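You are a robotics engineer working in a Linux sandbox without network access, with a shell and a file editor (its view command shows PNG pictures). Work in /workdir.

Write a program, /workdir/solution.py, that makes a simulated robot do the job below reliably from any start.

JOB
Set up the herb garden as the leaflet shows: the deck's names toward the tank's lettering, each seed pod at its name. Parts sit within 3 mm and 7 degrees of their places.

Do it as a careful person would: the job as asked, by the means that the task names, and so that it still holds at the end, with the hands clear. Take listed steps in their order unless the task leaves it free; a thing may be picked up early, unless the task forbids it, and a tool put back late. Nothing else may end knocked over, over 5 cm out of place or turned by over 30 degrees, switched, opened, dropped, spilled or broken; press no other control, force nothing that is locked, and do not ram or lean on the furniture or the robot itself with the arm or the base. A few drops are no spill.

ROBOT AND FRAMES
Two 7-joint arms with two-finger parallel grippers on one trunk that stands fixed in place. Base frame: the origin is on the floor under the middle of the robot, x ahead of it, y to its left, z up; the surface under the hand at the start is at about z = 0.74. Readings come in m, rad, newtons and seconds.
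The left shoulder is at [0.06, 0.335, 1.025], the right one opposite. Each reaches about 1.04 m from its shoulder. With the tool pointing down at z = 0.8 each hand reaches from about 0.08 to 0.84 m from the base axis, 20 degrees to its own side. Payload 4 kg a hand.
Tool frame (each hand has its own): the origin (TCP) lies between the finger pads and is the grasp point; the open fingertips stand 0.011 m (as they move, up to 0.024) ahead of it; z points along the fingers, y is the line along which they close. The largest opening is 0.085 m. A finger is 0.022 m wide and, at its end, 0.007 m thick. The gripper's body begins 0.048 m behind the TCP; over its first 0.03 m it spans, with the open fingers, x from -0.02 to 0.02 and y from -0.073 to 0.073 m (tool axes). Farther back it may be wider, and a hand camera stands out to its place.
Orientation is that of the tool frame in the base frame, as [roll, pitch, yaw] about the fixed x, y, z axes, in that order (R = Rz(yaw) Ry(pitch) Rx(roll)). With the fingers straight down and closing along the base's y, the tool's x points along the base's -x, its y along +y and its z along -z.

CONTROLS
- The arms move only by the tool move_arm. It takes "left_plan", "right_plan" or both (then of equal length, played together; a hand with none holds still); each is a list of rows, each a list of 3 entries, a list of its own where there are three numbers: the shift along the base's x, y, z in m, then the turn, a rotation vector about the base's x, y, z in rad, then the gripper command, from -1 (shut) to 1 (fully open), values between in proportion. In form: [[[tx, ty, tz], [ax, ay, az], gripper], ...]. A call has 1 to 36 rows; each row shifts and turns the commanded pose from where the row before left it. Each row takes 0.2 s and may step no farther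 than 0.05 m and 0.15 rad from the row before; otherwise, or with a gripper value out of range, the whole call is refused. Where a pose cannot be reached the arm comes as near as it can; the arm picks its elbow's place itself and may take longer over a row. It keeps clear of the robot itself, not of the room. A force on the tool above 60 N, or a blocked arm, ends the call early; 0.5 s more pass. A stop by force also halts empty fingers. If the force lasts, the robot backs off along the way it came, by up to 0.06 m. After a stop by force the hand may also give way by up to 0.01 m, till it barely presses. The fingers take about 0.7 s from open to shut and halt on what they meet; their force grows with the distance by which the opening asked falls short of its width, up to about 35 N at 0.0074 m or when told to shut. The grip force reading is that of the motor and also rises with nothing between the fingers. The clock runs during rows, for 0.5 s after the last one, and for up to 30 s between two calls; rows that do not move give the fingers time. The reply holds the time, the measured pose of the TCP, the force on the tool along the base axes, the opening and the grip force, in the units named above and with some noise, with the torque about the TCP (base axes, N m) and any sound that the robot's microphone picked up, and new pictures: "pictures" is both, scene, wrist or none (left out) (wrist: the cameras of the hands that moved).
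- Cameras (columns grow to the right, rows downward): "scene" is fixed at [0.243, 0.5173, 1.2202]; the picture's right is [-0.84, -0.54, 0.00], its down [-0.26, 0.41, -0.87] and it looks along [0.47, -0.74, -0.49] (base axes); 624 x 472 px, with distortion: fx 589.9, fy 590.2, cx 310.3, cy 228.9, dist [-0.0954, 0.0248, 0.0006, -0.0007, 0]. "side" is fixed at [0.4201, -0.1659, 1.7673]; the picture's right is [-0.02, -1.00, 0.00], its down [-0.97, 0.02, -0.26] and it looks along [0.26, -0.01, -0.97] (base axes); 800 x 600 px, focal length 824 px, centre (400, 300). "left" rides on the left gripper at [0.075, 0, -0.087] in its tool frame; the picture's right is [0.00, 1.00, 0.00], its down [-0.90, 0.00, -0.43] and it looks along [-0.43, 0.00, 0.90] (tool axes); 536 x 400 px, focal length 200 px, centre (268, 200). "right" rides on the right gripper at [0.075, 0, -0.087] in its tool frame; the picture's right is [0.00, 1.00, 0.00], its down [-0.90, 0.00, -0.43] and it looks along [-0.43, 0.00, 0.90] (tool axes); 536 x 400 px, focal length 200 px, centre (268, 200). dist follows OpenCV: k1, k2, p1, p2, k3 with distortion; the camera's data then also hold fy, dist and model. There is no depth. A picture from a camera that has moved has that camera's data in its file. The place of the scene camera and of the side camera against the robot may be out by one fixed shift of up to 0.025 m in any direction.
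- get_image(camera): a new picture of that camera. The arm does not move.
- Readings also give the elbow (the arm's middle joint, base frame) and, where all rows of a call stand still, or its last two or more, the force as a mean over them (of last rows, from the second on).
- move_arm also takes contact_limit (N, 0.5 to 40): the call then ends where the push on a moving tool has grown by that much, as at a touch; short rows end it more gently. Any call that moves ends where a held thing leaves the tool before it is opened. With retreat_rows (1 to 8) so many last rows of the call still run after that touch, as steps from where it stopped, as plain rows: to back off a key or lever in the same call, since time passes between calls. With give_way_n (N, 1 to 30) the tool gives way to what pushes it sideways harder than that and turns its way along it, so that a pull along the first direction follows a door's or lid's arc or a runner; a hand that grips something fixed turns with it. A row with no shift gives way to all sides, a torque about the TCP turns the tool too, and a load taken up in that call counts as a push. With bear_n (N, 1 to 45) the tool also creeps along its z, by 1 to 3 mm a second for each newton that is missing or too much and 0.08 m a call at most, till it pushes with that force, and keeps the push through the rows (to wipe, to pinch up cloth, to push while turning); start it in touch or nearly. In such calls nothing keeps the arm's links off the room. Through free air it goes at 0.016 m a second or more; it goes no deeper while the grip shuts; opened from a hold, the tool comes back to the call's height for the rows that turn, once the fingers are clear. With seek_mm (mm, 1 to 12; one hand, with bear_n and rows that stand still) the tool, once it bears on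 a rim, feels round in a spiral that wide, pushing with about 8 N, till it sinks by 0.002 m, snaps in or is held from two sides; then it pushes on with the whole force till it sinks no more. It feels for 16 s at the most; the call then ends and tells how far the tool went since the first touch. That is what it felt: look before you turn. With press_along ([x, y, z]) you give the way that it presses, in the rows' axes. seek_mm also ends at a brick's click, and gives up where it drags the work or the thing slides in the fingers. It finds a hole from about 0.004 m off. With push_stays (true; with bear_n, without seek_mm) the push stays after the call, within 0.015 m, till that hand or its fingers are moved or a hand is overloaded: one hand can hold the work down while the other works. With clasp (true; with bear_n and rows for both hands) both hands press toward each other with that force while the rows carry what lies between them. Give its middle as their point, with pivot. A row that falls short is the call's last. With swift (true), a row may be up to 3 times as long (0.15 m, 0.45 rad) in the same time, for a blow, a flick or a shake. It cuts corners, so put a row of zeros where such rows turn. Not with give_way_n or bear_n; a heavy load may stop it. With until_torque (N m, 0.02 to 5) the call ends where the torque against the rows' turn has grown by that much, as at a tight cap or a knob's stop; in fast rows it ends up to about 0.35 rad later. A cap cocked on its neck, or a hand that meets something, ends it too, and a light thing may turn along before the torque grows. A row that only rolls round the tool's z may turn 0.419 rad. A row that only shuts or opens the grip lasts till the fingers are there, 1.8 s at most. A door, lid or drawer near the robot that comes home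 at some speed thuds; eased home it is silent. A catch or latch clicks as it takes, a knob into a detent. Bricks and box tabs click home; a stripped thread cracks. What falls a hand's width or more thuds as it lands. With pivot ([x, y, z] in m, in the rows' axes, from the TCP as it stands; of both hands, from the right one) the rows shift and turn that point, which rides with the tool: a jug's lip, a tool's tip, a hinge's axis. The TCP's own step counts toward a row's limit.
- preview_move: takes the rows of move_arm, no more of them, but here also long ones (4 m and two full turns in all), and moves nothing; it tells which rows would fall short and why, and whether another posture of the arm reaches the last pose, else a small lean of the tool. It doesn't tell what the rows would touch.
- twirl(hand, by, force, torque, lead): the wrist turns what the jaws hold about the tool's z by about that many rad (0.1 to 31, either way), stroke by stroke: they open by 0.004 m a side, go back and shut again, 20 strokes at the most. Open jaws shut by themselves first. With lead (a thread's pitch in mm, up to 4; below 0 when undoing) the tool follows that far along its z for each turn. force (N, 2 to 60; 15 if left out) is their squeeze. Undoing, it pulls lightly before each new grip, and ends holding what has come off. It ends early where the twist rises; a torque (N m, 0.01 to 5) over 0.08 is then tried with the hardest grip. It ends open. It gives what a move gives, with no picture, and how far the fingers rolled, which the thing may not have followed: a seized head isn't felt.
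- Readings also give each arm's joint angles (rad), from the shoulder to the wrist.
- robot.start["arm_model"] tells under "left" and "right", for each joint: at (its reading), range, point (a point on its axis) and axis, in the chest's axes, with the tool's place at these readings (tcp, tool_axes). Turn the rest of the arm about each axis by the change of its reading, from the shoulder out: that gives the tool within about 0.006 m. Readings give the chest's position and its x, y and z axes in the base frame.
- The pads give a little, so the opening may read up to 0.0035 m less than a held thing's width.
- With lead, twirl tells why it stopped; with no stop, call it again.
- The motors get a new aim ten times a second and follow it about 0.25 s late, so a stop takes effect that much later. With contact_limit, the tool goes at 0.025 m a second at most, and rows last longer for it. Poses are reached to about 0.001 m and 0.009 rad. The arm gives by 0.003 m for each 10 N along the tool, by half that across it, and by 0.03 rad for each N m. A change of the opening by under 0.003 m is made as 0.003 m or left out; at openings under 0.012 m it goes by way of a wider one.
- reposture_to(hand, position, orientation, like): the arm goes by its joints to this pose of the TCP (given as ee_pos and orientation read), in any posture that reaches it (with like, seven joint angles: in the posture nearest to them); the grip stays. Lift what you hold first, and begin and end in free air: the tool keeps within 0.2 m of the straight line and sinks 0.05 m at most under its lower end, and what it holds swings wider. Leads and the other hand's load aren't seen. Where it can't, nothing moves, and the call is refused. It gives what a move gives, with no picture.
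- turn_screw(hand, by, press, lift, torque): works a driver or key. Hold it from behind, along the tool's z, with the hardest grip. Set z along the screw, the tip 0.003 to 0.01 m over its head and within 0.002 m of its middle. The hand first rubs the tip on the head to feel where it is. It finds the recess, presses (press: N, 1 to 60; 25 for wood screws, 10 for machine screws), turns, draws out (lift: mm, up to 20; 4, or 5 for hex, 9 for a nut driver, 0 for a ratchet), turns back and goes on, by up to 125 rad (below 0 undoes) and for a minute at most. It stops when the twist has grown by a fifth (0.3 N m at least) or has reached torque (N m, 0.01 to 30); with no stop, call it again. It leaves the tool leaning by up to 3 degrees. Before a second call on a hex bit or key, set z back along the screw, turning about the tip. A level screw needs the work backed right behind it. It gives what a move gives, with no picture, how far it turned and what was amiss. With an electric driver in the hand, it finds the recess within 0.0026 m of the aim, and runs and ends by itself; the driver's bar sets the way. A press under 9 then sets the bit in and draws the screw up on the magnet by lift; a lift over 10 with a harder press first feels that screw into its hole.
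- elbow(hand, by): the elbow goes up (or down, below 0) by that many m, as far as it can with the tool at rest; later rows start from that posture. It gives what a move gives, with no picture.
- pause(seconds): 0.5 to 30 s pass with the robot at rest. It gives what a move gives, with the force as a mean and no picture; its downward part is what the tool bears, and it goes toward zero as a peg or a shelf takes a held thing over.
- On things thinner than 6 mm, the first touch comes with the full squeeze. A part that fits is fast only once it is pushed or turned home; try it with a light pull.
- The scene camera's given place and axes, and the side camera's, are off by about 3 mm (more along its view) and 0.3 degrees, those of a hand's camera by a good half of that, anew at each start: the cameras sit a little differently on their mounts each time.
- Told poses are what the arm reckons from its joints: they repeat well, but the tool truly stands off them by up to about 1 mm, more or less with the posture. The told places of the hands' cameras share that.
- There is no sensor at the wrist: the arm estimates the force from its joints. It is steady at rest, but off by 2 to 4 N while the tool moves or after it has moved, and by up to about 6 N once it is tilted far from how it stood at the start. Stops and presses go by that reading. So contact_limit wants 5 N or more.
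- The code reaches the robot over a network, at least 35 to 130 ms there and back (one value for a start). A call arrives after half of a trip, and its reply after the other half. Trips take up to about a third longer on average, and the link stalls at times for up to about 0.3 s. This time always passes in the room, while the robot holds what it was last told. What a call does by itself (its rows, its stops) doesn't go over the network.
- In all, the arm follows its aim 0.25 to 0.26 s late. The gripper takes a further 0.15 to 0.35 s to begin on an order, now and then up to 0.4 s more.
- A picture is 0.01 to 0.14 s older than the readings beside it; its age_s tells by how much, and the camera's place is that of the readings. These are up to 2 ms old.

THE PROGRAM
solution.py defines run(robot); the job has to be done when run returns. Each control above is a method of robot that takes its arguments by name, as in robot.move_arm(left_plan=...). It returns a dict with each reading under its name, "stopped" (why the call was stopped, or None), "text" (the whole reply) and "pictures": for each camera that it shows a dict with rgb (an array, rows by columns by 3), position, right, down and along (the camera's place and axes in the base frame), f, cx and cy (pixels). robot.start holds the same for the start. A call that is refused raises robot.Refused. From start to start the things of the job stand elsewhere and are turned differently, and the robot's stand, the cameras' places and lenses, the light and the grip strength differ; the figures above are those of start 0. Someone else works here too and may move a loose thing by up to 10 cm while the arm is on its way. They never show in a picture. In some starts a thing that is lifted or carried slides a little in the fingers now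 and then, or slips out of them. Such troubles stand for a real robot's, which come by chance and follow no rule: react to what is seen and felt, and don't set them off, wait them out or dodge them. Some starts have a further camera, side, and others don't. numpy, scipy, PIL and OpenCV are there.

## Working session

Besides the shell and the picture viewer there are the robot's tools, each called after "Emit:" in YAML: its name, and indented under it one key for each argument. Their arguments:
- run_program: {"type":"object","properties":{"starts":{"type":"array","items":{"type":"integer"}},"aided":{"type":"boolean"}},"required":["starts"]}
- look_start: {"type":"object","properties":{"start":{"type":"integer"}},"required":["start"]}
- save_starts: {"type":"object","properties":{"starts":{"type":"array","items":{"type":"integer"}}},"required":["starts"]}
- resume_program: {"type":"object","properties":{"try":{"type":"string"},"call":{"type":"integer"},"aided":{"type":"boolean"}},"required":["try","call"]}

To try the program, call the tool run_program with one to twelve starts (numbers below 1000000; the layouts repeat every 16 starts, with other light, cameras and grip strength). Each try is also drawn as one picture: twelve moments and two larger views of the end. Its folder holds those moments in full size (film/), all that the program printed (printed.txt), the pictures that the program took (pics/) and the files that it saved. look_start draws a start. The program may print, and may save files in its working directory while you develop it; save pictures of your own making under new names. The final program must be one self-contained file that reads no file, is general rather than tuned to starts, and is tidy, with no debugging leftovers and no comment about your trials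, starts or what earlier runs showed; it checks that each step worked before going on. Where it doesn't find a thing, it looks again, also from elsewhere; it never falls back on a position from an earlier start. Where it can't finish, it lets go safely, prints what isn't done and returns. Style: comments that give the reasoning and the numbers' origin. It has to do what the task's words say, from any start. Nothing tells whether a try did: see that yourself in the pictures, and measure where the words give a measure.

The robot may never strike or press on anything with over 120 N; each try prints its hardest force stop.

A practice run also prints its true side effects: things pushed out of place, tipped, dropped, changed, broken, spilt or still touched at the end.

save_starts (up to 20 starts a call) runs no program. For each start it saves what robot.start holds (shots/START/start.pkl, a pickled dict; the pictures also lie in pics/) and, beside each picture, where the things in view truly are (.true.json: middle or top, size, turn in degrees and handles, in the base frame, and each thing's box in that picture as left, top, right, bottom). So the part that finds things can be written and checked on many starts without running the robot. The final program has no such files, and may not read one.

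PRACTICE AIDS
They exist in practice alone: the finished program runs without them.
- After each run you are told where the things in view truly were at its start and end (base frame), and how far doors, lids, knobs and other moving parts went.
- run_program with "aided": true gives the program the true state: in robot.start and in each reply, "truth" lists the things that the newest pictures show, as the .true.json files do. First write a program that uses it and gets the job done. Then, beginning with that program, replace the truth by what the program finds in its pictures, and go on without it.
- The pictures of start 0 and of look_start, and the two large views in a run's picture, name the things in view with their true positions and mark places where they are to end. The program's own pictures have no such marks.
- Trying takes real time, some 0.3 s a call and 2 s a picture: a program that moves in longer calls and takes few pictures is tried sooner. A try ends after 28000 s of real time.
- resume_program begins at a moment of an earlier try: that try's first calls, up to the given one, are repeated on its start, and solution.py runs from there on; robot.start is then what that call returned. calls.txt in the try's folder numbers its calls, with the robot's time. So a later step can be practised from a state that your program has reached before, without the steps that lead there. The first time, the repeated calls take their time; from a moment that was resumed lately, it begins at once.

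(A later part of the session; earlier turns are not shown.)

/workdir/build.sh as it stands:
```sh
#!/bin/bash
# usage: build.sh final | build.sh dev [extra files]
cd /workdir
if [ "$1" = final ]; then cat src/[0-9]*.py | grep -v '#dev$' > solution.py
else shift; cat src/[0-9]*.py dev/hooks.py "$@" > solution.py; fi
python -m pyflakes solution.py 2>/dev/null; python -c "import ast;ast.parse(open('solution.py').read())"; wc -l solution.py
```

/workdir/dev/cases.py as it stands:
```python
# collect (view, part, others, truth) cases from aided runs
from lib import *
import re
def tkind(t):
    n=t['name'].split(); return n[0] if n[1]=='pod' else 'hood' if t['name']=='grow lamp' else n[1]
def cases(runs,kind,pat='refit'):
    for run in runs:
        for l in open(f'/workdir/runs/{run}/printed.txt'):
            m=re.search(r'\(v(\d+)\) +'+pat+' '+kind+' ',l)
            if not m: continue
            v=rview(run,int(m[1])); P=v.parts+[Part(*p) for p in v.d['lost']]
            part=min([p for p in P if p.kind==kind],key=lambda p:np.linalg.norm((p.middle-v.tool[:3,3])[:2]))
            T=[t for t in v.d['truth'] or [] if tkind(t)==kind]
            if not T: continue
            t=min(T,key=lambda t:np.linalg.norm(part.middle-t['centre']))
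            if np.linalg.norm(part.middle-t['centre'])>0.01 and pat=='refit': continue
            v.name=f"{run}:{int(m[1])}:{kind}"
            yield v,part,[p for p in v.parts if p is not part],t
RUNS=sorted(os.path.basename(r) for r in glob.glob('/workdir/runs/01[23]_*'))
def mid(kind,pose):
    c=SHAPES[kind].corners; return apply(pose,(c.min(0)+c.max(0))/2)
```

```bash
cd /workdir && cat src/70_job.py; cat dev/hooks.py dev/drop.py
```

```text
# ---------------------------------------------------------------- the job

TRIES = 10      # for each part
# Where the hands go to picture the table: each view takes in about 0.5 by 0.3 m.
SURVEY = {"left": ((0.44, 0.18), (0.62, 0.18), (0.60, -0.03), (0.44, -0.03)),
          "right": ((0.44, -0.26), (0.62, -0.26), (0.62, -0.50), (0.44, -0.50))}


class Job:
    def __init__(self, robot):
        self.right, self.left = self.arms = Arm(robot, "right"), Arm(robot, "left")
        self.bench = Bench()

    # ------------------------------------------------------------ getting about and looking

    def park(self, arm):
        spot = np.array([0.42, 0.40 * arm.side, 1.02])
        if np.linalg.norm(arm.aim[:3, 3] - spot) > 0.03:
            rest = tool_pose(spot, azimuth_of(arm.aim) - 0.5 * arm.twist(arm.aim), 0)
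            arm.move(*arm.route(arm.aim, rest, self.bench.obstacles))

    def make_way(self, arm):
        self.park(self.left if arm is self.right else self.right)

    def look_from(self, arm, tools):
        """Pictures from those of the tool poses that the arm can reach."""
        self.make_way(arm)
        views = []
        for tool in tools:
            route = arm.route(arm.aim, tool, self.bench.obstacles)
            if arm.can_follow(route):
                with suppress(Setback):
                    arm.move(*route)
                    views.append(arm.look())
        return views

    def survey(self, arm, aside=0.0):
        tools = [tool_pose((x, y + aside * arm.side, TABLE_Z + 0.2), 0, 22 * DEG) for x, y in SURVEY[arm.name]]
        return self.look_from(arm, [raised(tool, self.bench.obstacles) for tool in tools])

    def look_around(self, point):
        arm = self.left if point[1] > -0.03 else self.right
        return self.look_from(arm, viewpoints(arm, point, self.bench.obstacles))

    def take_stock(self):
        """Looks for what is lost: round where it was last, then all over the table, then further out."""
        bench = self.bench
        for aside in (None, None, 0.0, 0.12):
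            for part in list(bench.lost) if aside is None else bench.lost[:1]:
                if part in bench.lost:
                    views = (self.look_around(part.middle) if aside is None else
                             self.survey(self.left, aside) + self.survey(self.right, aside))
                    if views:
                        bench.review(views)
                        bench.search(views)
        for seat in bench.seats:
            if seat.part in bench.lost and seat.felt_home:
                print(f"The {seat.kind} doesn't show well; it was felt to go home and is nowhere else.")
                bench.accept(seat.part)
            elif seat.part in bench.lost:
                bench.unseat(seat.part)

    def calibrate(self, arm, deck):
        """Finds how the arm's camera sits, from three sides of the deck. Returns the pictures."""
        for _ in range(3):
            views = self.look_from(arm, [tool_pose(deck.middle + 0.075 * Z, -arm.side * azimuth * DEG, lean * DEG)
                                         for azimuth, lean in ((110, 0), (20, 18), (-70, 0))])
            if len(views) < 2:
                raise Setback("the deck is out of reach")
            mount, found = fit_mount(deck, views, self.bench.but(deck))
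            note("mount", arm.name, desc(mount), round(found.match, 2), len(views), vs(Part("deck", found.pose)))  #dev
            if found.match > CERTAIN:
                arm.mount, deck.pose = mount, found.pose
                break
            found = find("deck", TABLE_Z, views[-1:], [])      # it was moved meanwhile
            if found.score > FOUND:
                deck.pose = found.pose
        return views

    def prepare(self):
        """Finds the kit, trues the cameras and reads the deck. Tells whether the deck was found."""
        bench = self.bench
        for aside in (0.0, 0.12):
            shots = [(arm, view) for arm in (self.left, self.right) for view in self.survey(arm, aside)]
            views = [view for _, view in shots]
            found = find("deck", TABLE_Z, views, [])
            if found.score > FOUND:
                break
        else:
            return False
        deck = next(part for part in bench.lost if part.kind == "deck")
        deck.pose = found.pose
        bench.accept(deck)
        self.calibrate(self.right, deck)
        herbs = read_herbs(deck, self.calibrate(self.left, deck))
        for arm, view in shots:
            view.remount(arm.mount)
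        bench.search(views)
        found = find("leaflet", TABLE_Z + 4 * MM, views, bench.parts)
        note(herbs, "leaflet", found.match, desc(found.pose))  #dev
        if found.score > FOUND and found.pose[0, 2] > 0:        # it leans away from the robot
            bench.parts.append(Part("leaflet", found.pose))
        self.take_stock()
        bench.seats = leaflet_order(herbs)
        bench.seats[0].part = next(iter(bench.loose("tank")), None)
        return True

    # ------------------------------------------------------------ one part

    def feasible(self, part, options):
        """The first of the plans that its arm can follow, by the robot's own preview."""
        bench = self.bench
        if options: note(" options", len(options))  #dev
        while options:
            plan, arm = options[0], options[0].arm
            self.make_way(arm)
            if arm.can_follow(arm.route(arm.aim, plan.pick, bench.parts)
                              + arm.route(plan.pick, plan.put, bench.but(part), plan.hanging)):
                return plan
            options = [other for other in options[:200] if not other.is_like(plan)]

    def choose(self, seat):
        """A loose part for the seat and a plan for it.

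        Seats are filled from the left, so the part that is worst for the right arm goes first.
        """
        bench = self.bench
        for part in sorted(bench.loose(seat.kind), key=lambda part: -np.linalg.norm(part.middle - self.right.shoulder)):
            plan = self.feasible(part, sorted(plans(self.arms, part, seat.pose, bench.parts),
                                              key=lambda plan: plan.cost + sum(map(plan.is_like, seat.failures))))
            if plan:
                return part, plan

    def lay_aside(self, part, helps):
        """A plan that takes the part to the first stopover that helps."""
        for stop in filter(helps, stopovers(part, self.bench.parts)):
            plan = self.feasible(part, plans(self.arms, part, stop, self.bench.parts))
            if plan:
                return part, plan

    def detour(self, seat):
        """Where no part can go to the seat directly: a plan that brings that nearer.

        Best, the part is laid so that it can go next; else more upright, else just in the open.
        If it can't be taken at all, a neighbour is cleared away.
        """
        bench = self.bench
        for wanted in bench.loose(seat.kind):
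            near = [part for part in bench.but(wanted) if part.kind not in ("tank", "leaflet")
                    and not bench.seat_of(part) and np.linalg.norm(part.middle - wanted.middle) < 0.1]
            steps = [(wanted, lambda stop: plans(self.arms, Part(seat.kind, stop), seat.pose, bench.but(wanted))),
                     (wanted, lambda stop: stop[2, 2] > wanted.pose[2, 2] - 0.3),
                     *((part, lambda stop: stop[2, 2] > -0.5) for part in near)]
            for part, helps in steps:
                found = self.lay_aside(part, helps)
                if found:
                    return found

    def pick(self, part, plan):
        """Takes the part. Returns its pose in the tool's frame."""
        arm, bench = plan.arm, self.bench
        part.pose, arm.opening = plan.start, plan.width + 2 * PLAY
        arm.move(*arm.route(arm.aim, plan.pick, bench.parts)[:-1])
        view = arm.look()
        seen = bench.refit(part, [view], 6 * MM).score > FOUND
        if bench.review([view]) or not seen or np.linalg.norm(part.pose[:3, 3] - plan.start[:3, 3]) > 5 * MM:
            raise Setback("things aren't where they were")
        if not arm.feel(part.pose @ plan.grip, 10 * MM):
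            raise Setback("the fingers met something")
        arm.settle(part.pose @ plan.grip, 0.6 * MM)
        if bench.refit(part, [arm.look()], 3 * MM).refuted:
            raise Setback("it isn't between the fingers")
        arm.settle(part.pose @ plan.grip, 0.6 * MM)
        arm.set_opening(max(0, plan.width - HANDLING[part.kind].squeeze * MM))
        note(" gap", arm.gap, arm.reply[arm.name + "_gripper_force"])  #dev
        if not plan.width - 2.7 * MM < arm.gap < plan.width + 2 * MM:
            raise Setback("the jaws didn't close on it as they should")
        arm.held_gap = arm.gap
        # The jaws centre the part and square it to the pads; along them it stays where it was seen.
        error = inverse(arm.pose) @ part.pose @ plan.grip
        return shift(error[:3, 3] * (X + Z)) @ turn(rotation_between(np.eye(4), error) * Y) @ inverse(plan.grip)

    def in_hand(self, arm, part, hold, view):
        part.pose = view.tool @ hold
        hinge = inverse(hold)[:3, 3]
        found = fit(part.shape, part.pose, [view], [3 * MM, 0.5 * MM, 2 * MM, 0.5 * DEG, 3 * DEG, 0.5 * DEG],
                    self.bench.but(part), axes=view.tool[:3, :3], hinge=hinge)
        note(" held", part.kind, f"m{found.match:.2f} n{found.count:.0f}", dpose(hold, inverse(view.tool) @ found.pose), vs(Part(part.kind, found.pose)), "was", vs(part, view.tool))  #dev
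        if found.count > 80 and found.match > 0.6 and part.kind not in ROUND:
            part.pose = found.pose
        return inverse(view.tool) @ part.pose

    def sight_seat(self, arm, part, hold, seat, play):
        """Looks at the seat and at the part in the hand. Returns the hold as it is now."""
        bench, view = self.bench, arm.look()
        hold = self.in_hand(arm, part, hold, view)
        landmark, before = bench.landmark, seat.pose
        if bench.refit(landmark, [view], play).refuted or np.linalg.norm(seat.pose[:3, 3] - before[:3, 3]) > 10 * MM:
            raise Setback("the garden isn't where it was")
        if seat.under.part is not landmark and seat.under.kind != "post":
            bench.refit(seat.under.part, [view], 2 * MM)
        return hold

    def insert(self, arm, part, put, plan):
        """Lowers the part into its seat, trying all round the aim if it lands on the rim.

        Tells whether it went all the way; else it is far enough in to fall home.
        """
        depth = HANDLING[part.kind].depth * MM
        # Where the fingers would land on the deck before the part is home, it falls the last bit.
        body, others = gripper_points(plan.width), self.bench.but(part)
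        short = next((k * MM for k in range(6) if crowding(apply(lifted(put, (k - 0.5) * MM), body), others) < np.inf),
                     6 * MM)
        start = depth + 3 * MM
        for k in range(25):
            # A sunflower spiral: 1.2 mm between neighbours, which is less than any seat's play.
            above = shift(0.65 * MM * np.sqrt(k) * np.array([np.cos(2.4 * k), np.sin(2.4 * k)]), start) @ put
            arm.move(lifted(arm.aim, max(0, above[2, 3] - arm.aim[2, 3])), above, step=20 * MM)
            arm.settle(above)
            arm.feel(lifted(arm.aim, (short or -3 * MM) - start), 2 * MM)
            high = arm.pose[2, 3] - put[2, 3]
            note(" down", k, f"short {short / MM:.0f}", dpose(put, arm.pose), vs(Part(part.kind, put @ inverse(plan.grip))))  #dev
            if high < max(depth / 2, short + 2 * MM) or high < depth - 12 * MM:
                return high < short + 2 * MM
            start = max(start, high + 3 * MM)
        raise Setback("it doesn't go in")

    def put(self, part, plan, hold, seat):
        arm, bench = plan.arm, self.bench
        others = bench.but(part)
        arm.rise(others, plan.hanging)
        hold = self.in_hand(arm, part, hold, arm.look())  #dev

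        def over(height):
            return lifted(nearest_like(part.kind, seat.pose, plan.goal) @ inverse(hold), height)

        arm.move(*arm.route(arm.aim, over(0), others, plan.hanging)[:-1])
        hold = self.sight_seat(arm, part, hold, seat, 6 * MM)
        above = over((HANDLING[part.kind].depth + 7) * MM)
        arm.move(raised(above, others, plan.hanging))
        if not arm.feel(above, 5 * MM):
            raise Setback("it met something on the way down")
        arm.settle(above)
        hold = self.sight_seat(arm, part, hold, seat, 2 * MM)
        seat.felt_home = self.insert(arm, part, over(0), plan)
        part.pose = nearest_like(part.kind, seat.pose, plan.goal)
        arm.set_opening(plan.width + 8 * MM)
        arm.rise(bench.parts)
        found = bench.refit(part, [arm.look()], 2 * MM)
        seat.part = part
        # One view can't tell how the post and the hood lean.
        if not (seat.felt_home and found.score > FOUND and seat.holds(found.pose)) or part.kind in ("post", "hood"):
            bench.doubt(part)

    def set_down(self, part, plan, tool):
        """Lowers the part in the hand till it stands; tool is the pose at which it should."""
        arm, bench = plan.arm, self.bench
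        arm.move(*arm.route(arm.aim, tool, bench.but(part) + bench.lost, plan.hanging)[:-1])
        arm.feel(lifted(tool, -2 * MM), 3 * MM)

    def let_go(self, part, plan):
        """Opens the hand and withdraws it. Where the part lies now has to be seen anew."""
        arm, bench = plan.arm, self.bench
        if arm.gap < plan.width + 3 * MM:       # it was in the hand, so it is somewhere below
            part.pose = shift(arm.pose[:2, 3] - plan.pick[:2, 3], 0) @ plan.start
        arm.set_opening(plan.width + 2 * PLAY)
        bench.doubt(part)
        arm.rise(bench.obstacles)

    def recover(self, part, plan, seat):
        """After a setback. What is still held goes back to where it was taken."""
        arm, bench = plan.arm, self.bench
        at_seat = np.linalg.norm(arm.pose[:2, 3] - (seat.pose @ plan.grip)[:2, 3]) < 0.06 and arm.gap < plan.width + 3 * MM
        fell = not arm.held_gap
        with suppress(Setback):
            if arm.held_gap:
                self.set_down(part, plan, plan.pick)
        self.let_go(part, plan)
        if at_seat:     # the seat may not be where it was thought, or the part may have dropped into it
            bench.doubt(bench.landmark)
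            if seat.under.kind != "tank":
                bench.doubt(seat.under.part)
            if fell and part.kind == seat.kind:
                part.pose, seat.part, seat.felt_home = seat.pose, part, False

    def install(self, seat):
        """One go at filling a seat. Tells whether another is worth it."""
        direct = self.choose(seat)
        part, plan = direct or self.detour(seat) or (None, None)
        if not plan:
            print(f"No way was found to take the {seat.kind} to its place.")
            seat.dead_ends += 1
            for part in self.bench.loose(seat.kind):    # it may have been mistaken
                self.bench.doubt(part)
            self.take_stock()
            return seat.dead_ends < 3
        note("==", part.kind, "DETOUR" * (not direct), plan.arm.name, f"cost {plan.cost:.1f}", tdesc(plan.arm, plan.pick), "->", tdesc(plan.arm, plan.put), DEV["time"])  #dev
        try:
            hold = self.pick(part, plan)
            if direct:
                self.put(part, plan, hold, seat)
            else:
                self.set_down(part, plan, plan.goal @ inverse(hold))
                self.let_go(part, plan)
        except Setback as setback:
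            print(f"The {part.kind}: {setback}.")
            note(" SETBACK", vs(part))  #dev
            self.recover(part, plan, seat)
        self.take_stock()
        if not seat.part:
            seat.failures.append(plan)
        return len(seat.failures) < TRIES

    # ------------------------------------------------------------ all parts

    def empty_seats(self):
        return [seat for seat in self.bench.seats if not seat.part]

    def assemble(self):
        going = self.prepare()
        while going and self.bench.landmark and self.empty_seats():
            going = self.install(self.empty_seats()[0])

    def report(self):
        missing = [seat.kind for seat in self.empty_seats()] if self.bench.seats else list(KIT)
        if self.bench.lost:
            print("Not found: " + ", ".join(part.kind for part in self.bench.lost))
        print("Not in place: " + ", ".join(missing) if missing else "The garden is set up.")


def run(robot):
    job = Job(robot)
    try:
        job.assemble()
    except Setback as setback:
        print(f"Stopped: {setback}.")
    for arm in job.arms:
        with suppress(Setback):
            job.park(arm)
    job.report()


# ======== development hooks (not part of the final program)
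import pickle, time as _time
np.set_printoptions(precision=1, suppress=True, linewidth=200)
DEV = dict(n=0, truth=None)
import re
def note(*a): print(re.sub(r'stopped in row (\d+) \(\w+ hand\): the force on the tool changed by as much as was asked; the commanded pose now lies on the row.s line, as far along as the tool got',r'TOUCH\1',' '.join(map(str,a))))
def desc(T):
    e=Rotation.from_matrix(T[:3,:3]).as_euler('xyz')/DEG
    return f"[{T[0,3]*1000:.1f} {T[1,3]*1000:.1f} {T[2,3]*1000:.1f} | {e[0]:.1f} {e[1]:.1f} {e[2]:.1f}]"
def dpose(a,b,short=False):
    return f"{(b[:3,3]-a[:3,3])*1000}{rotation_between(a,b)/DEG}".replace('  ',' ')
def tdesc(arm,T): return f"az {azimuth_of(T)/DEG%360:.0f} lean {np.arcsin(T[2,0])/DEG:.0f} tw {arm.twist(T)/DEG:.0f} st {arm.stretch(T):.3f}"
def sounds(arm): return [l for l in arm.reply['text'].split('\n') if 'sound' in l]
def tkind(t):
    n=t['name'].split(); return n[0] if n[1]=='pod' else 'hood' if n[1]=='lamp' else n[1]
def vs(part,tool=None):
    T=[t for t in DEV['truth'] or [] if tkind(t)==part.kind]
    if not T: return desc(part.pose)
    c=part.shape.corners; mid=apply(part.pose,(c.min(0)+c.max(0))/2)
    t=min(T,key=lambda t:np.linalg.norm(mid-t['centre']))
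    tilt=np.degrees(np.arccos(np.clip(part.pose[2,2],-1,1))); e=mid-t['centre']
    if tool is not None and (np.linalg.norm(e)>2.6*MM or abs(t['tilt']-tilt)>2.5 and abs(180-t['tilt']-tilt)>2.5):
        return f"SLIDE tool {-tool[:3,:3].T@e*1000} tilt {tilt:.1f}/{t['tilt']}"
    return f"<{e*1000} yaw {heading(part.pose[:3,0])/DEG:.1f}/{t['yaw']:.0f} tilt {tilt:.1f}/{t['tilt']} z {t['foot_top_z'][0]}>".replace('  ',' ')
_read=Arm.read
def _read2(self,reply):
    _read(self,reply)
    DEV['time']=reply['time_s']
    if reply.get('truth'): DEV['truth']=reply['truth']
    if reply.get('stopped') or 'short' in reply['text'] or sounds(self): note('   !',self.name,reply['time_s'],reply.get('stopped'),[l for l in reply['text'].split('\n') if 'short' in l or 'sound' in l])
Arm.read=_read2
_look=Arm.look
def _look2(self):
    v=_look(self); v.n=DEV['n']; pic=self.reply['pictures'][self.name]; job=DEV.get('job')
    d=dict(pic); d['rgb']=cv2.imencode('.png',pic['rgb'])[1]
    d.update(tool=self.pose,gap=self.gap,hand=self.name,truth=self.reply.get('truth'),tag='',mount=self.mount,gains=self.gains,held=self.held_gap,time=self.reply['time_s'],
             parts=[(p.kind,p.pose) for p in job.bench.parts],lost=[(p.kind,p.pose) for p in job.bench.lost],seats=[(s.kind,s.part.pose if s.part else None) for s in job.bench.seats])
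    pickle.dump(d,open(f"v{DEV['n']:03d}.pkl",'wb')); print(f"  (v{DEV['n']:03d})",end=''); DEV['n']+=1
    return v
Arm.look=_look2
_init=Job.__init__
def _init2(self,robot): _init(self,robot); DEV['job']=self
Job.__init__=_init2
_run=run
def run(robot):
    try: _run(robot)
    finally: print('\n'*2400)

DROP=dict(p=0.45,where='pick',kinds=None)
_pick=Job.pick
def _drop(arm,part,plan,h,tilt):
    note("DROP",part.kind,f"h {h*1000:.0f} tilt {tilt:.0f}")
    T=lifted(arm.aim,h)@turn(tilt*DEG*Y)
    if arm.stretch(T)>ARM_LENGTH: T=lifted(arm.aim,h)@turn(-tilt*DEG*Y)
    arm.move(lifted(arm.aim,h),T)
    o=arm.opening; arm.set_opening(plan.width+12*MM); arm.set_opening(o)
    raise Setback("dropped by hook")
def _pick2(self,part,plan):
    hold=_pick(self,part,plan)
    rng=DEV.setdefault('rng',np.random.default_rng(int(abs(self.left.robot.start['left_ee_pos'][0])*1e5)))
    done=DEV.setdefault('dropped',set())
    if id(part) not in done and (not DROP['kinds'] or part.kind in DROP['kinds']):
        done.add(id(part))
        if DROP['where']=='pick' and rng.random()<DROP['p']:
            big=part.kind in('deck','hood','post')
            _drop(plan.arm,part,plan,rng.uniform(0.025,0.06),0 if big else rng.choice([-1,1])*rng.uniform(10,30))
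    return hold
Job.pick=_pick2
```

```bash
cd /workdir && ./build.sh dev dev/drop.py && cat lg.sh
```

```text
1670 solution.py
#!/bin/bash
# short log of a run: lg.sh RUN [regex]
grep -v '^-*$' runs/$1/printed.txt | grep -E "${2:-^==|DOUBT|SLIDE|SETBACK|^The|^Not|^Stop|search|down [1-9]|PUSH|short:|Error|left the|thud|mount|leaflet}" | sed 's/  */ /g; s/(v[0-9]*) (v[0-9]*) (v/(v/g' | cut -c1-${W:-150}
```

Emit:
run_program:
  starts: [1,3,4,5]
  aided: true

```text
start 1: the program ran to its end; ended at 1186 s after 527 calls; force stops 0; side effects: none; picture: runs/018_start1/film.png
truly, at the start (base frame, m): garden tank middle [0.71, -0.172, 0.77], turned -77.0 degrees; water pump middle [0.474, 0.069, 0.763], turned -70.0 degrees; planting deck middle [0.497, -0.164, 0.754], turned -86.0 degrees; grow basket middle [0.654, 0.032, 0.759], turned -73.0 degrees; basil pod middle [0.563, -0.444, 0.764], turned -111.0 degrees; grow dome middle [0.597, -0.363, 0.758], turned -93.0 degrees; grow basket middle [0.672, 0.116, 0.759], turned -77.0 degrees; dill pod middle [0.653, -0.372, 0.764], turned -65.0 degrees; grow dome middle [0.64, -0.435, 0.758], turned -70.0 degrees; grow basket middle [0.811, 0.065, 0.759], turned -118.0 degrees; chive pod middle [0.47, -0.335, 0.764], turned -97.0 degrees; grow dome middle [0.778, -0.364, 0.758], turned -105.0 degrees; grow basket middle [0.718, 0.052, 0.759], turned -112.0 degrees; thyme pod middle [0.542, -0.37, 0.764], turned -87.0 degrees; grow dome middle [0.71, -0.371, 0.758], turned -82.0 degrees; lamp post middle [0.582, 0.087, 0.747], turned 12.0 degrees
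truly, at the end (base frame, m): garden tank middle [0.71, -0.172, 0.77], turned -77.0 degrees; water pump middle [0.697, -0.174, 0.767], turned -78.0 degrees; planting deck middle [0.698, -0.175, 0.807], turned -77.0 degrees; grow basket middle [0.712, -0.214, 0.795], turned -45.0 degrees; basil pod middle [0.563, -0.444, 0.764], turned -111.0 degrees; grow dome middle [0.597, -0.363, 0.758], turned -93.0 degrees; grow basket middle [0.695, -0.135, 0.795], turned -50.0 degrees; dill pod middle [0.653, -0.372, 0.764], turned -65.0 degrees; grow dome middle [0.64, -0.435, 0.758], turned -70.0 degrees; grow basket middle [0.499, -0.101, 0.759], turned -116.0 degrees; chive pod middle [0.47, -0.335, 0.764], turned -97.0 degrees; grow dome middle [0.778, -0.364, 0.758], turned -105.0 degrees; grow basket middle [0.683, -0.079, 0.795], turned -113.0 degrees; thyme pod middle [0.542, -0.37, 0.764], turned -87.0 degrees; grow dome middle [0.71, -0.371, 0.758], turned -82.0 degrees; lamp post middle [0.582, 0.087, 0.747], turned 12.0 degrees
.0/180 z 0.74>
Not in place: basket, basil, dill, chive, thyme, dome, dome, dome, dome, post, hood

start 3: the program ran to its end; ended at 1453 s after 927 calls; force stops 0; side effects: none; picture: runs/018_start3/film.png
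truly, at the start (base frame, m): garden tank middle [0.722, -0.164, 0.77], turned -93.0 degrees; water pump middle [0.531, 0.071, 0.763], turned -79.0 degrees; planting deck middle [0.562, -0.138, 0.754], turned -85.0 degrees; grow basket middle [0.668, 0.042, 0.759], turned -80.0 degrees; basil pod middle [0.46, -0.431, 0.764], turned -96.0 degrees; grow dome middle [0.626, -0.365, 0.758], turned -78.0 degrees; grow basket middle [0.66, 0.132, 0.759], turned -98.0 degrees; dill pod middle [0.565, -0.341, 0.764], turned -92.0 degrees; grow dome middle [0.616, -0.453, 0.758], turned -74.0 degrees; grow basket middle [0.762, 0.059, 0.759], turned -85.0 degrees; chive pod middle [0.511, -0.343, 0.764], turned -125.0 degrees; grow dome middle [0.77, -0.375, 0.758], turned -83.0 degrees; grow basket middle [0.777, 0.121, 0.759], turned -120.0 degrees; thyme pod middle [0.552, -0.398, 0.764], turned -102.0 degrees; grow dome middle [0.698, -0.399, 0.758], turned -104.0 degrees; lamp post middle [0.594, 0.127, 0.747], turned -11.0 degrees
truly, at the end (base frame, m): garden tank middle [0.722, -0.164, 0.77], turned -93.0 degrees; water pump middle [0.709, -0.163, 0.767], turned -93.0 degrees; planting deck middle [0.708, -0.163, 0.807], turned -93.0 degrees; grow basket middle [0.716, -0.123, 0.795], turned -80.0 degrees; basil pod middle [0.719, -0.066, 0.804], turned -62.0 degrees; grow dome middle [0.716, -0.123, 0.822], turned -91.0 degrees; grow basket middle [0.719, -0.065, 0.795], turned -115.0 degrees; dill pod middle [0.715, -0.123, 0.804], turned -30.0 degrees; grow dome middle [0.711, -0.204, 0.822], turned -46.0 degrees; grow basket middle [0.709, -0.262, 0.795], turned -76.0 degrees; chive pod middle [0.711, -0.204, 0.804], turned -117.0 degrees; grow dome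 middle [0.719, -0.065, 0.822], turned -55.0 degrees; grow basket middle [0.711, -0.204, 0.795], turned -177.0 degrees; thyme pod middle [0.709, -0.263, 0.804], turned -89.0 degrees; grow dome middle [0.709, -0.263, 0.822], turned 8.0 degrees; lamp post middle [0.776, -0.166, 0.845], turned -93.0 degrees
  (v189) search hood m0.90 n509 seated [774.7 -165.8 901.4 | 2.8 -0.3 -93.0]
The garden is set up.

start 4: the program ran to its end; ended at 1857 s after 1185 calls; force stops 0; side effects: none; picture: runs/018_start4/film.png
truly, at the start (base frame, m): garden tank middle [0.713, -0.161, 0.77], turned -92.0 degrees; water pump middle [0.52, 0.098, 0.763], turned -82.0 degrees; planting deck middle [0.525, -0.141, 0.754], turned -95.0 degrees; grow basket middle [0.642, 0.029, 0.759], turned -82.0 degrees; basil pod middle [0.55, -0.476, 0.764], turned -121.0 degrees; grow dome middle [0.612, -0.357, 0.758], turned -104.0 degrees; grow basket middle [0.675, 0.101, 0.759], turned -105.0 degrees; dill pod middle [0.528, -0.339, 0.764], turned -90.0 degrees; grow dome middle [0.768, -0.443, 0.758], turned -80.0 degrees; grow basket middle [0.725, 0.028, 0.759], turned -103.0 degrees; chive pod middle [0.455, -0.364, 0.764], turned -100.0 degrees; grow dome middle [0.783, -0.36, 0.758], turned -96.0 degrees; grow basket middle [0.835, 0.106, 0.759], turned -81.0 degrees; thyme pod middle [0.64, -0.436, 0.764], turned -61.0 degrees; grow dome middle [0.709, -0.364, 0.758], turned -94.0 degrees; lamp post middle [0.575, 0.11, 0.747], turned 8.0 degrees
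truly, at the end (base frame, m): garden tank middle [0.714, -0.161, 0.77], turned -92.0 degrees; water pump middle [0.701, -0.161, 0.767], turned -92.0 degrees; planting deck middle [0.7, -0.16, 0.807], turned -92.0 degrees; grow basket middle [0.708, -0.12, 0.795], turned -14.0 degrees; basil pod middle [0.709, -0.062, 0.804], turned -90.0 degrees; grow dome middle [0.702, -0.258, 0.822], turned -96.0 degrees; grow basket middle [0.703, -0.258, 0.795], turned 133.0 degrees; dill pod middle [0.708, -0.12, 0.804], turned -85.0 degrees; grow dome middle [0.708, -0.119, 0.822], turned -7.0 degrees; grow basket middle [0.705, -0.2, 0.795], turned 133.0 degrees; chive pod middle [0.705, -0.201, 0.804], turned -87.0 degrees; grow dome middle [0.709, -0.062, 0.822], turned -68.0 degrees; grow basket middle [0.709, -0.062, 0.795], turned -126.0 degrees; thyme pod middle [0.702, -0.259, 0.804], turned -50.0 degrees; grow dome middle [0.705, -0.2, 0.822], turned -81.0 degrees; lamp post middle [0.768, -0.163, 0.845], turned 88.0 degrees
  (v192) search hood m0.89 n496 seated [767.6 -162.7 901.3 | 2.4 -0.1 -91.9]
The garden is set up.

start 5: the program ran to its end; ended at 1512 s after 867 calls; force stops 0; side effects: none; picture: runs/018_start5/film.png
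truly, at the start (base frame, m): garden tank middle [0.7, -0.168, 0.77], turned -97.0 degrees; water pump middle [0.466, 0.05, 0.763], turned -64.0 degrees; planting deck middle [0.5, -0.175, 0.754], turned -86.0 degrees; grow basket middle [0.647, 0.045, 0.759], turned -79.0 degrees; basil pod middle [0.466, -0.412, 0.764], turned -88.0 degrees; grow dome middle [0.61, -0.373, 0.758], turned -88.0 degrees; grow basket middle [0.797, 0.07, 0.759], turned -62.0 degrees; dill pod middle [0.54, -0.343, 0.764], turned -80.0 degrees; grow dome middle [0.578, -0.471, 0.758], turned -83.0 degrees; grow basket middle [0.714, 0.064, 0.759], turned -87.0 degrees; chive pod middle [0.439, -0.355, 0.764], turned -106.0 degrees; grow dome middle [0.773, -0.369, 0.758], turned -87.0 degrees; grow basket middle [0.646, 0.127, 0.759], turned -123.0 degrees; thyme pod middle [0.509, -0.437, 0.764], turned -90.0 degrees; grow dome middle [0.66, -0.445, 0.758], turned -83.0 degrees; lamp post middle [0.53, 0.088, 0.747], turned 7.0 degrees
truly, at the end (base frame, m): garden tank middle [0.7, -0.168, 0.77], turned -97.0 degrees; water pump middle [0.687, -0.167, 0.767], turned -97.0 degrees; planting deck middle [0.687, -0.166, 0.807], turned -97.0 degrees; grow basket middle [0.68, -0.264, 0.795], turned -101.0 degrees; basil pod middle [0.707, -0.069, 0.804], turned -50.0 degrees; grow dome middle [0.687, -0.205, 0.822], turned 179.0 degrees; grow basket middle [0.706, -0.069, 0.795], turned -88.0 degrees; dill pod middle [0.699, -0.127, 0.804], turned -71.0 degrees; grow dome middle [0.699, -0.127, 0.822], turned 159.0 degrees; grow basket middle [0.699, -0.127, 0.795], turned -4.0 degrees; chive pod middle [0.687, -0.206, 0.804], turned -86.0 degrees; grow dome middle [0.706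, -0.068, 0.822], turned -65.0 degrees; grow basket middle [0.688, -0.206, 0.795], turned -89.0 degrees; thyme pod middle [0.68, -0.264, 0.804], turned -65.0 degrees; grow dome middle [0.68, -0.263, 0.822], turned -8.0 degrees; lamp post middle [0.755, -0.175, 0.845], turned -97.0 degrees
  (v178) search hood m0.94 n496 seated [753.2 -174.2 902.0 | 3.0 -0.0 -97.2]
The garden is set up.
```

```bash
cd /workdir && W=170 ./lg.sh 018_start1 '^==|DOUBT|SETBACK|^The|^Not|^No |^Stop|search|DROP|Error|thud' | tail -n +20 | head -70
```

```text
 SETBACK <[-66.9 13.5 2.5] yaw -70.4/-29 tilt 0.0/90 z 0.74>
 (v018) search pump m0.90 n72 <[ 1.3 -0.3 -0.1] yaw -113.3/-29 tilt 90.0/90 z 0.74>
== pump DETOUR left cost 4.2 az 355 lean 45 tw 41 st 0.364 -> az 0 lean -45 tw 26 st 0.677 120.6
 (v023) search pump m0.97 n76 <[ 0.7 -0.2 -0.5] yaw -179.9/0 tilt 0.0/0 z 0.74>
== pump right cost 1.2 az 90 lean 12 tw 22 st 0.684 -> az 13 lean 12 tw -16 st 0.594 171.7
 DOUBT pump m0.00 n76 <[11.7 69.8 -0.5] yaw 0.1/0 tilt 0.0/0 z 0.74>
The pump: things aren't where they were.
 SETBACK <[11.7 69.8 -0.5] yaw 0.1/0 tilt 0.0/0 z 0.74>
 (v027) search pump m0.90 n70 <[ 0.6 0.1 -0.5] yaw 179.9/0 tilt 0.0/0 z 0.74>
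== pump right cost 1.7 az 180 lean -0 tw 115 st 0.675 -> az 103 lean -0 tw 74 st 0.661 201.7
== deck right cost 0.2 az 4 lean 0 tw -33 st 0.474 -> az 12 lean -0 tw -17 st 0.667 240.2
== basket left cost 3.9 az 330 lean 24 tw 5 st 0.674 -> az 313 lean 24 tw 1 st 0.628 281.8
DROP basket h 40 tilt 17
The basket: dropped by hook.
 SETBACK <[93.9 13.1 0.1] yaw -30.0/-112 tilt 0.0/0 z 0.74>
 (v044) search basket m0.99 n58 <[0.9 0.9 0.1] yaw 0.0/-73 tilt 180.0/180 z 0.74>
== basket right cost 3.4 az 45 lean 18 tw -0 st 0.671 -> az 43 lean 18 tw 5 st 0.589 321.3
== basket right cost 3.5 az 60 lean 18 tw 9 st 0.674 -> az 87 lean 18 tw 55 st 0.646 358.4
== basket right cost 3.1 az 60 lean 6 tw 13 st 0.674 -> az 87 lean 6 tw 62 st 0.666 400.0
== basket DETOUR left cost 4.1 az 330 lean 45 tw 3 st 0.683 -> az 300 lean 45 tw 4 st 0.451 472.3
 (v067) search basket m0.93 n47 <[ 0.2 -0.4 0.1] yaw 0.0/-102 tilt 180.0/180 z 0.74>
== basket DETOUR right cost 0.0 az 150 lean 0 tw 114 st 0.472 -> az 150 lean 0 tw 107 st 0.502 520.3
 (v072) search basket m0.92 n48 <[ 0.3 -0.6 0.1] yaw -0.0/-102 tilt 180.0/180 z 0.74>
== basket DETOUR right cost 0.0 az 150 lean 0 tw 107 st 0.501 -> az 135 lean 0 tw 99 st 0.473 589.0
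 (v077) search basket m0.95 n48 <[-0.5 -0.4 0.1] yaw 0.0/-116 tilt 180.0/180 z 0.74>
== basket DETOUR left cost 0.0 az 240 lean 0 tw -56 st 0.671 -> az 240 lean 0 tw -60 st 0.622 694.8
 (v082) search basket m0.97 n48 <[ 0.5 -0.3 0.1] yaw 0.0/-116 tilt 180.0/180 z 0.74>
== basket DETOUR right cost 0.0 az 150 lean 0 tw 107 st 0.500 -> az 150 lean 0 tw 114 st 0.473 739.4
 (v087) search basket m0.94 n48 <[ 0.6 -0.5 0.1] yaw -0.0/-116 tilt 180.0/180 z 0.74>
== basket DETOUR left cost 0.0 az 210 lean 0 tw -86 st 0.671 -> az 210 lean 0 tw -90 st 0.622 845.3
 (v092) search basket m0.97 n48 <[ 0.7 -0.4 0.1] yaw 0.0/-115 tilt 180.0/180 z 0.74>
== basket DETOUR right cost 0.0 az 150 lean 0 tw 107 st 0.500 -> az 150 lean 0 tw 114 st 0.473 887.7
 (v097) search basket m0.96 n48 <[ 0.4 -0.5 0.1] yaw -0.0/-115 tilt 180.0/180 z 0.74>
== basket DETOUR left cost 0.0 az 195 lean 0 tw -101 st 0.671 -> az 195 lean 0 tw -105 st 0.622 996.6
 (v102) search basket m0.93 n48 <[-0.1 -0.7 0.1] yaw 0.0/-115 tilt 180.0/180 z 0.74>
== basket DETOUR right cost 0.0 az 150 lean 0 tw 107 st 0.500 -> az 150 lean 0 tw 114 st 0.473 1040.9
 (v107) search basket m0.96 n48 <[ 0.3 -0.6 0.1] yaw -0.0/-115 tilt 180.0/180 z 0.74>
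== basket DETOUR right cost 0.0 az 150 lean 0 tw 115 st 0.472 -> az 150 lean 0 tw 107 st 0.502 1113.9
 (v112) search basket m0.95 n47 <[ 0. -0.7 0.1] yaw -0.0/-116 tilt 180.0/180 z 0.74>
Not in place: basket, basil, dill, chive, thyme, dome, dome, dome, dome, post, hood
```

```bash
cd /workdir && cat /tmp/d7.py; cat /tmp/d3.py | head -40; cat dev/lib.py | head -60; for r in 3 4 5; do echo "--- $r"; W=140 ./lg.sh 018_start$r 'DETOUR|^The|^Not|^No |^Stop|DROP|Error|search.*tilt [0-9.]*/[1-9]' ; done
```

```text
import sys,time; sys.path.insert(0,'/workdir/dev'); sys.path.insert(0,'/tmp')
from d3 import *
import lib; lib.note=lambda *a:None; lib.vs=lib.dpose=lambda *a:''
from cases import tkind,mid
def bench_of(v):
    b=Bench(); b.parts=v.parts; b.lost=[Part(*p) for p in v.d['lost']]
    b.seats=leaflet_order([k for k,_ in v.d['seats'] if k in HERBS])
    for s,(k,pose) in zip(b.seats,v.d['seats']):
        if pose is not None: s.part=next(p for p in b.parts+b.lost if p.kind==k and np.allclose(p.pose,pose))
    return b
for run,ns,kind in (('017_start4',(16,17,18),'pump'),('017_start4',(28,29,30),'pump'),('017_start5',(102,103,104),'dome'),('017_start5',(106,107,108),'dome'),('016_start1',(16,17,18),'pump')):
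    V=[rview(run,n) for n in ns]; b=bench_of(V[-1]); lost=[p for p in b.lost if p.kind==kind]; t0=time.time(); b.search(V)
    for p in lost:
        T=[t for t in V[-1].d['truth'] if tkind(t)==kind]; t=min(T,key=lambda t:np.linalg.norm(mid(kind,p.pose)-t['centre']))
        print(run,ns,'lost' if p in b.lost else f"{(mid(kind,p.pose)-t['centre'])*1000} tilt {np.arccos(p.pose[2,2])/DEG:.0f}/{t['tilt']}",round(time.time()-t0))
for run in ('017_start1','017_start3'):
    v=rview(run,len(glob.glob(f'runs/{run}/v*.pkl'))-1); j=Job.__new__(Job); j.right,j.left=j.arms=arms(int(run[9:])); j.bench=bench_of(v)
    if run=='017_start3':
        p=j.bench.lost[0]; p.pose=shift(0.789,-0.022,0.7782)@turn(np.pi*X); j.bench.accept(p)
    j.feasible=lambda part,o:o[0] if o else None
    t0=time.time(); r=j.detour(j.empty_seats()[0]); print(run,r and (r[0].kind,desc(r[1].start),desc(r[1].goal),r[1].cost),time.time()-t0)
import sys; sys.path.insert(0,'/workdir/dev')
from lib import *
os.chdir('/workdir')
class R: pass
def arms(start):
    r=R(); r.start=pickle.load(open(f'/workdir/shots/{start}/start.pkl','rb')); return Arm(r,'right'),Arm(r,'left')
if __name__=='__main__':
    A=arms(3); v=rview('016_start3',63); parts=v.parts
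    for p in parts:
        if p.kind in('basket','leaflet','tank'): print(p.kind,desc(p.pose),p.middle)
    b=min((p for p in parts if p.kind=='basket'),key=lambda p:np.linalg.norm(p.middle-[0.776,0.02,0.756]))
    others=[p for p in parts if p is not b]
    for arm in A:
      for grip,width in grips('basket'):
        body=gripper_points(width+2*PLAY)
        for one in symmetries('basket'):
            pick=b.pose@one@grip
            if abs(pick[2,1])>0.3: continue
            s=strain(arm,pick,travel_level(others,b.middle,grip[2,3]))
            if s<np.inf: print(arm.name,'az %.0f lean %.0f roll %.0f'%(azimuth_of(pick)/DEG,np.arcsin(pick[2,0])/DEG,np.arcsin(pick[2,1])/DEG),round(s,1),[(o.kind,round(crowding(apply(pick,body),[o]),1)) for o in others if crowding(apply(pick,body),[o])>0.1])
import sys,glob,json,os,pickle
sys.path.insert(0,'/workdir/dev'); sys.path.insert(0,'/workdir')
for _f in sorted(glob.glob('/workdir/src/[0-9]*.py')): exec(compile(open(_f).read(),_f,'exec'),globals())
from util import load
from mont import mont
np.set_printoptions(precision=4, suppress=True, linewidth=170)
_CAM=np.array([[0,1,0],[-0.903,0,-0.4296],[-0.4296,0,0.903]])
def tool_of(c):
    A=unit(np.array([c[k] for k in('right','down','along')]))
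    R=Rotation.from_matrix(A.T@np.linalg.inv(_CAM.T)).as_matrix()
    T=np.eye(4);T[:3,:3]=R;T[:3,3]=c['position']-R@np.array([0.0748,0,-0.0877]); return T
def lview(path,gap=0.0852,mount=np.eye(4)):
    c=load(path); v=View(c,gap,mount); v.path=path; return v
def flat(x,y,yaw,z=0.74): return shift(x,y,z)@turn(yaw*DEG*Z)
def desc(T):
    e=Rotation.from_matrix(T[:3,:3]).as_euler('xyz')/DEG
    return f"[{T[0,3]*1000:.1f} {T[1,3]*1000:.1f} {T[2,3]*1000:.1f}] rpy[{e[0]:.1f} {e[1]:.1f} {e[2]:.1f}]"
def draw(view,items,scale=4,pad=14,others=(),full=False,gamma=0.8):
    im=cv2.resize((255*(view.rgb[:,:,::-1]/255)**gamma).astype(np.uint8),None,fx=scale,fy=scale,interpolation=cv2.INTER_CUBIC)
    allp=[]
    for shape,pose in items:
        for g in visible_edges(shape,pose,view,others):
            paint,P,O=g[:3]
            off,n,s=find_edges(view,paint,P,O,2); q=view.project(P); allp.append(q)
            for a,o,k in zip(q,off,s):
                cv2.circle(im,tuple(np.round((a+0.5)*scale-0.5).astype(int)),1,(0,255,0) if k>0.2 and abs(o)<1 else (0,0,255) if k>0.2 else (255,0,255),-1)
    if allp and not full:
        q=np.vstack(allp); lo=np.maximum(q.min(0)-pad,0).astype(int)*scale; hi=(q.max(0)+pad).astype(int)*scale
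        im=im[lo[1]:hi[1],lo[0]:hi[0]]
    return im
def pload(f):
    d=pickle.load(open(f,'rb')); d['rgb']=cv2.imdecode(d['rgb'],1); return d
def pview(f,mount=np.eye(4)):
    d=pload(f); v=View(d,d['gap'],mount); v.d=d; v.path=os.path.basename(f); return v
_G={}
def gains_of(run,hand):
    if (run,hand) not in _G:
        f=f"/workdir/shots/{run.split('start')[1]}/start.pkl"
        _G[run,hand]=View(pickle.load(open(f,'rb'))['pictures'][hand],OPEN).balance()
    return _G[run,hand]
def survey_views(run,n=8):
    V=[rview(run,i) for i in range(n)]; M={}
    import re
    for h,t,e in re.findall(r'mount (\w+) \[(.*?) \| (.*?)\]',open(f'/workdir/runs/{run}/printed.txt').read()):
        M[h]=shift(np.array(t.split(),float)*MM)@turn(np.array(e.split(),float)*DEG)
    for v in V: v.remount(M[v.d['hand']])
    return V
def rview(run,n):
    d=pload(f'/workdir/runs/{run}/v{n:03d}.pkl'); v=View(d,d['gap'],d['mount'],d['gains'] if 'gains' in d else gains_of(run,d['hand'])); v.d=d; v.path=f'v{n:03d}'
    v.parts=[Part(*p[:2]) for p in d['parts']]; return v
def crop(v,c=(268,230),r=(90,80),s=3):
    im=v.rgb[max(0,c[1]-r[1]):c[1]+r[1],max(0,c[0]-r[0]):c[0]+r[0],::-1]
    return cv2.resize((255*(im/255)**0.8).astype(np.uint8),None,fx=s,fy=s,interpolation=cv2.INTER_CUBIC)
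--- 3
 search post m0.97 n92 <[-0.8 -0.3 -0. ] yaw 169.1/-11 tilt 90.0/90 z 0.74>
DROP pump h 27 tilt 29
The pump: dropped by hook.
DROP deck h 47 tilt 0
The deck: dropped by hook.
DROP basket h 42 tilt 16
The basket: dropped by hook.
 (v040) search basket m0.92 n66 <[1. 0.6 0.4] yaw 59.8/-121 tilt 78.0/78 z 0.735>
DROP basket h 48 tilt 12
The basket: dropped by hook.
 (v045) search basket m0.87 n66 <[0.2 0. 0.4] yaw 9.6/-20 tilt 78.0/78 z 0.73>
== basket DETOUR left cost 1.8 az 330 lean 20 tw 2 st 0.698 -> az 270 lean 20 tw -30 st 0.552 422.6
 (v062) search basket m0.93 n65 <[-0.7 -0.2 0.4] yaw 2.6/-179 tilt 78.0/78 z 0.733>
== basket DETOUR left cost 2.8 az 283 lean 20 tw -37 st 0.662 -> az 270 lean 20 tw -30 st 0.552 543.6
 (v073) search basket m0.94 n65 <[-0.4 0.1 0.4] yaw -0.6/-65 tilt 78.0/78 z 0.733>
DROP basil h 39 tilt -22
The basil: dropped by hook.
DROP dill h 28 tilt -15
The dill: dropped by hook.
DROP chive h 54 tilt 13
The chive: dropped by hook.
DROP dome h 49 tilt -14
The dome: dropped by hook.
 (v129) search dome m0.87 n93 <[-0.9 -0.3 0.2] yaw -0.0/-17 tilt 180.0/180 z 0.74>
The dome: things aren't where they were.
== dome DETOUR right cost 4.1 az 60 lean 45 tw 54 st 0.537 -> az 90 lean -45 tw 47 st 0.636 1113.4
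 (v150) search dome m0.93 n100 <[-0.7 -0.2 -0.4] yaw 0.2/0 tilt 90.0/90 z 0.734>
DROP post h 53 tilt 0
The post: dropped by hook.
 (v161) search post m0.96 n94 <[ 0.9 -0.3 -0. ] yaw 170.3/-10 tilt 90.0/90 z 0.74>
The hood: it left the fingers.
The hood: it isn't between the fingers.
The garden is set up.
--- 4
 search post m0.99 n90 <[-0.9 -0.3 -0. ] yaw -172.3/8 tilt 90.0/90 z 0.74>
DROP pump h 45 tilt 22
The pump: dropped by hook.
 (v018) search pump m0.90 n72 <[-0.8 -0. -0. ] yaw 101.8/-79 tilt 82.7/83 z 0.74>
== basket DETOUR left cost 0.0 az 75 lean -0 tw 118 st 0.664 -> az 90 lean -0 tw 116 st 0.457 130.9
The basket: things aren't where they were.
 search post m0.70 n91 <[-1. 1.1 -0. ] yaw 9.4/10 tilt 90.0/90 z 0.74>
== pump DETOUR left cost 8.3 az 192 lean 31 tw -127 st 0.703 -> az 270 lean -52 tw -63 st 0.561 180.5
DROP basket h 36 tilt -13
The basket: dropped by hook.
 (v050) search basket m0.97 n63 <[-0.5 0.3 0.4] yaw 143.4/-62 tilt 78.0/78 z 0.73>
DROP basket h 58 tilt -13
The basket: dropped by hook.
 (v055) search basket m0.96 n65 <[-0.8 0.2 0.4] yaw 123.8/-70 tilt 78.0/78 z 0.728>
DROP basket h 48 tilt -25
The basket: dropped by hook.
== basket DETOUR right cost 2.9 az 53 lean 32 tw 7 st 0.683 -> az 270 lean 32 tw -133 st 0.598 544.6
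 (v071) search basket m0.98 n64 <[0.1 0.4 0.4] yaw -1.7/158 tilt 78.0/78 z 0.729>
== basket DETOUR left cost 0.6 az 34 lean 7 tw 66 st 0.674 -> az 270 lean 7 tw -30 st 0.599 696.4
 (v082) search basket m0.93 n66 <[-0.1 0.6 0.4] yaw 2.9/162 tilt 78.0/78 z 0.729>
DROP dill h 33 tilt -24
The dill: dropped by hook.
The dome: the jaws didn't close on it as they should.
DROP dome h 30 tilt 16
The dome: dropped by hook.
 (v145) search dome m0.90 n102 <[-0.4 -0. 0.2] yaw 0.0/19 tilt 180.0/180 z 0.74>
== dome DETOUR right cost 4.6 az 15 lean 45 tw -4 st 0.339 -> az 90 lean -45 tw 80 st 0.478 1192.4
 (v150) search dome m0.93 n102 <[ 0.2 0.2 -0.4] yaw -0.1/-180 tilt 90.0/90 z 0.738>
DROP post h 33 tilt 0
The post: dropped by hook.
 (v161) search post m0.89 n94 <[-1.4 1.1 -0. ] yaw -163.1/17 tilt 90.0/90 z 0.74>
The post: it doesn't go in.
 search post m0.86 n94 <[-0.9 1.1 -0. ] yaw -163.2/17 tilt 90.0/90 z 0.74>
 (v178) search post m0.93 n57 seated <[ 0.5 -0.3 -1.6] yaw -92.3/88 tilt 0.5/180 z 0.765>
DROP hood h 27 tilt 0
The hood: dropped by hook.
The garden is set up.
--- 5
 search post m1.00 n78 <[ 0.7 0.6 -0. ] yaw -173.0/7 tilt 90.0/90 z 0.74>
The basket: it left the fingers.
DROP basket h 42 tilt 12
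The basket: dropped by hook.
DROP basil h 60 tilt -17
The basil: dropped by hook.
DROP thyme h 41 tilt 30
The thyme: dropped by hook.
DROP dome h 37 tilt -14
The dome: dropped by hook.
 search dome m0.82 n101 <[-0.4 1. 0.2] yaw -0.0/-5 tilt 180.0/180 z 0.74>
DROP dome h 38 tilt -11
The dome: dropped by hook.
 (v109) search dome m0.69 n98 <[-0.8 0.9 0.2] yaw 0.0/52 tilt 180.0/180 z 0.74>
The dome: things aren't where they were.
== dome DETOUR right cost 7.8 az 105 lean 45 tw 105 st 0.707 -> az 90 lean -45 tw 54 st 0.588 868.4
The dome: things aren't where they were.
 (v123) search dome m0.89 n87 <[-0.9 0.6 0.2] yaw -0.0/7 tilt 180.0/180 z 0.74>
== dome DETOUR right cost 4.8 az 300 lean 45 tw -64 st 0.425 -> az 90 lean -45 tw 54 st 0.588 926.2
 (v128) search dome m0.82 n103 <[-1.1 0.7 -0.4] yaw 0.2/180 tilt 90.0/89 z 0.733>
== dome DETOUR right cost 4.1 az 90 lean 45 tw 91 st 0.666 -> az 90 lean -45 tw 80 st 0.476 1051.2
DROP dome h 31 tilt -11
The dome: dropped by hook.
 (v139) search dome m0.98 n89 <[-1.3 0.6 0.2] yaw 0.0/14 tilt 180.0/180 z 0.74>
== dome DETOUR right cost 4.3 az 90 lean 45 tw 92 st 0.670 -> az 90 lean -45 tw 80 st 0.476 1120.6
The dome: the jaws didn't close on it as they should.
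 (v144) search dome m1.00 n89 <[-0.8 0.7 0.2] yaw 0.0/14 tilt 180.0/180 z 0.74>
== dome DETOUR right cost 4.3 az 90 lean 45 tw 92 st 0.669 -> az 90 lean -45 tw 80 st 0.476 1183.7
 (v149) search dome m0.95 n101 <[-0.7 1. -0.4] yaw -0.2/0 tilt 90.0/90 z 0.732>
DROP post h 28 tilt 0
The post: dropped by hook.
 (v160) search post m0.85 n94 <[ 0.9 -0.6 -0. ] yaw 7.3/7 tilt 90.0/90 z 0.74>
The garden is set up.
```

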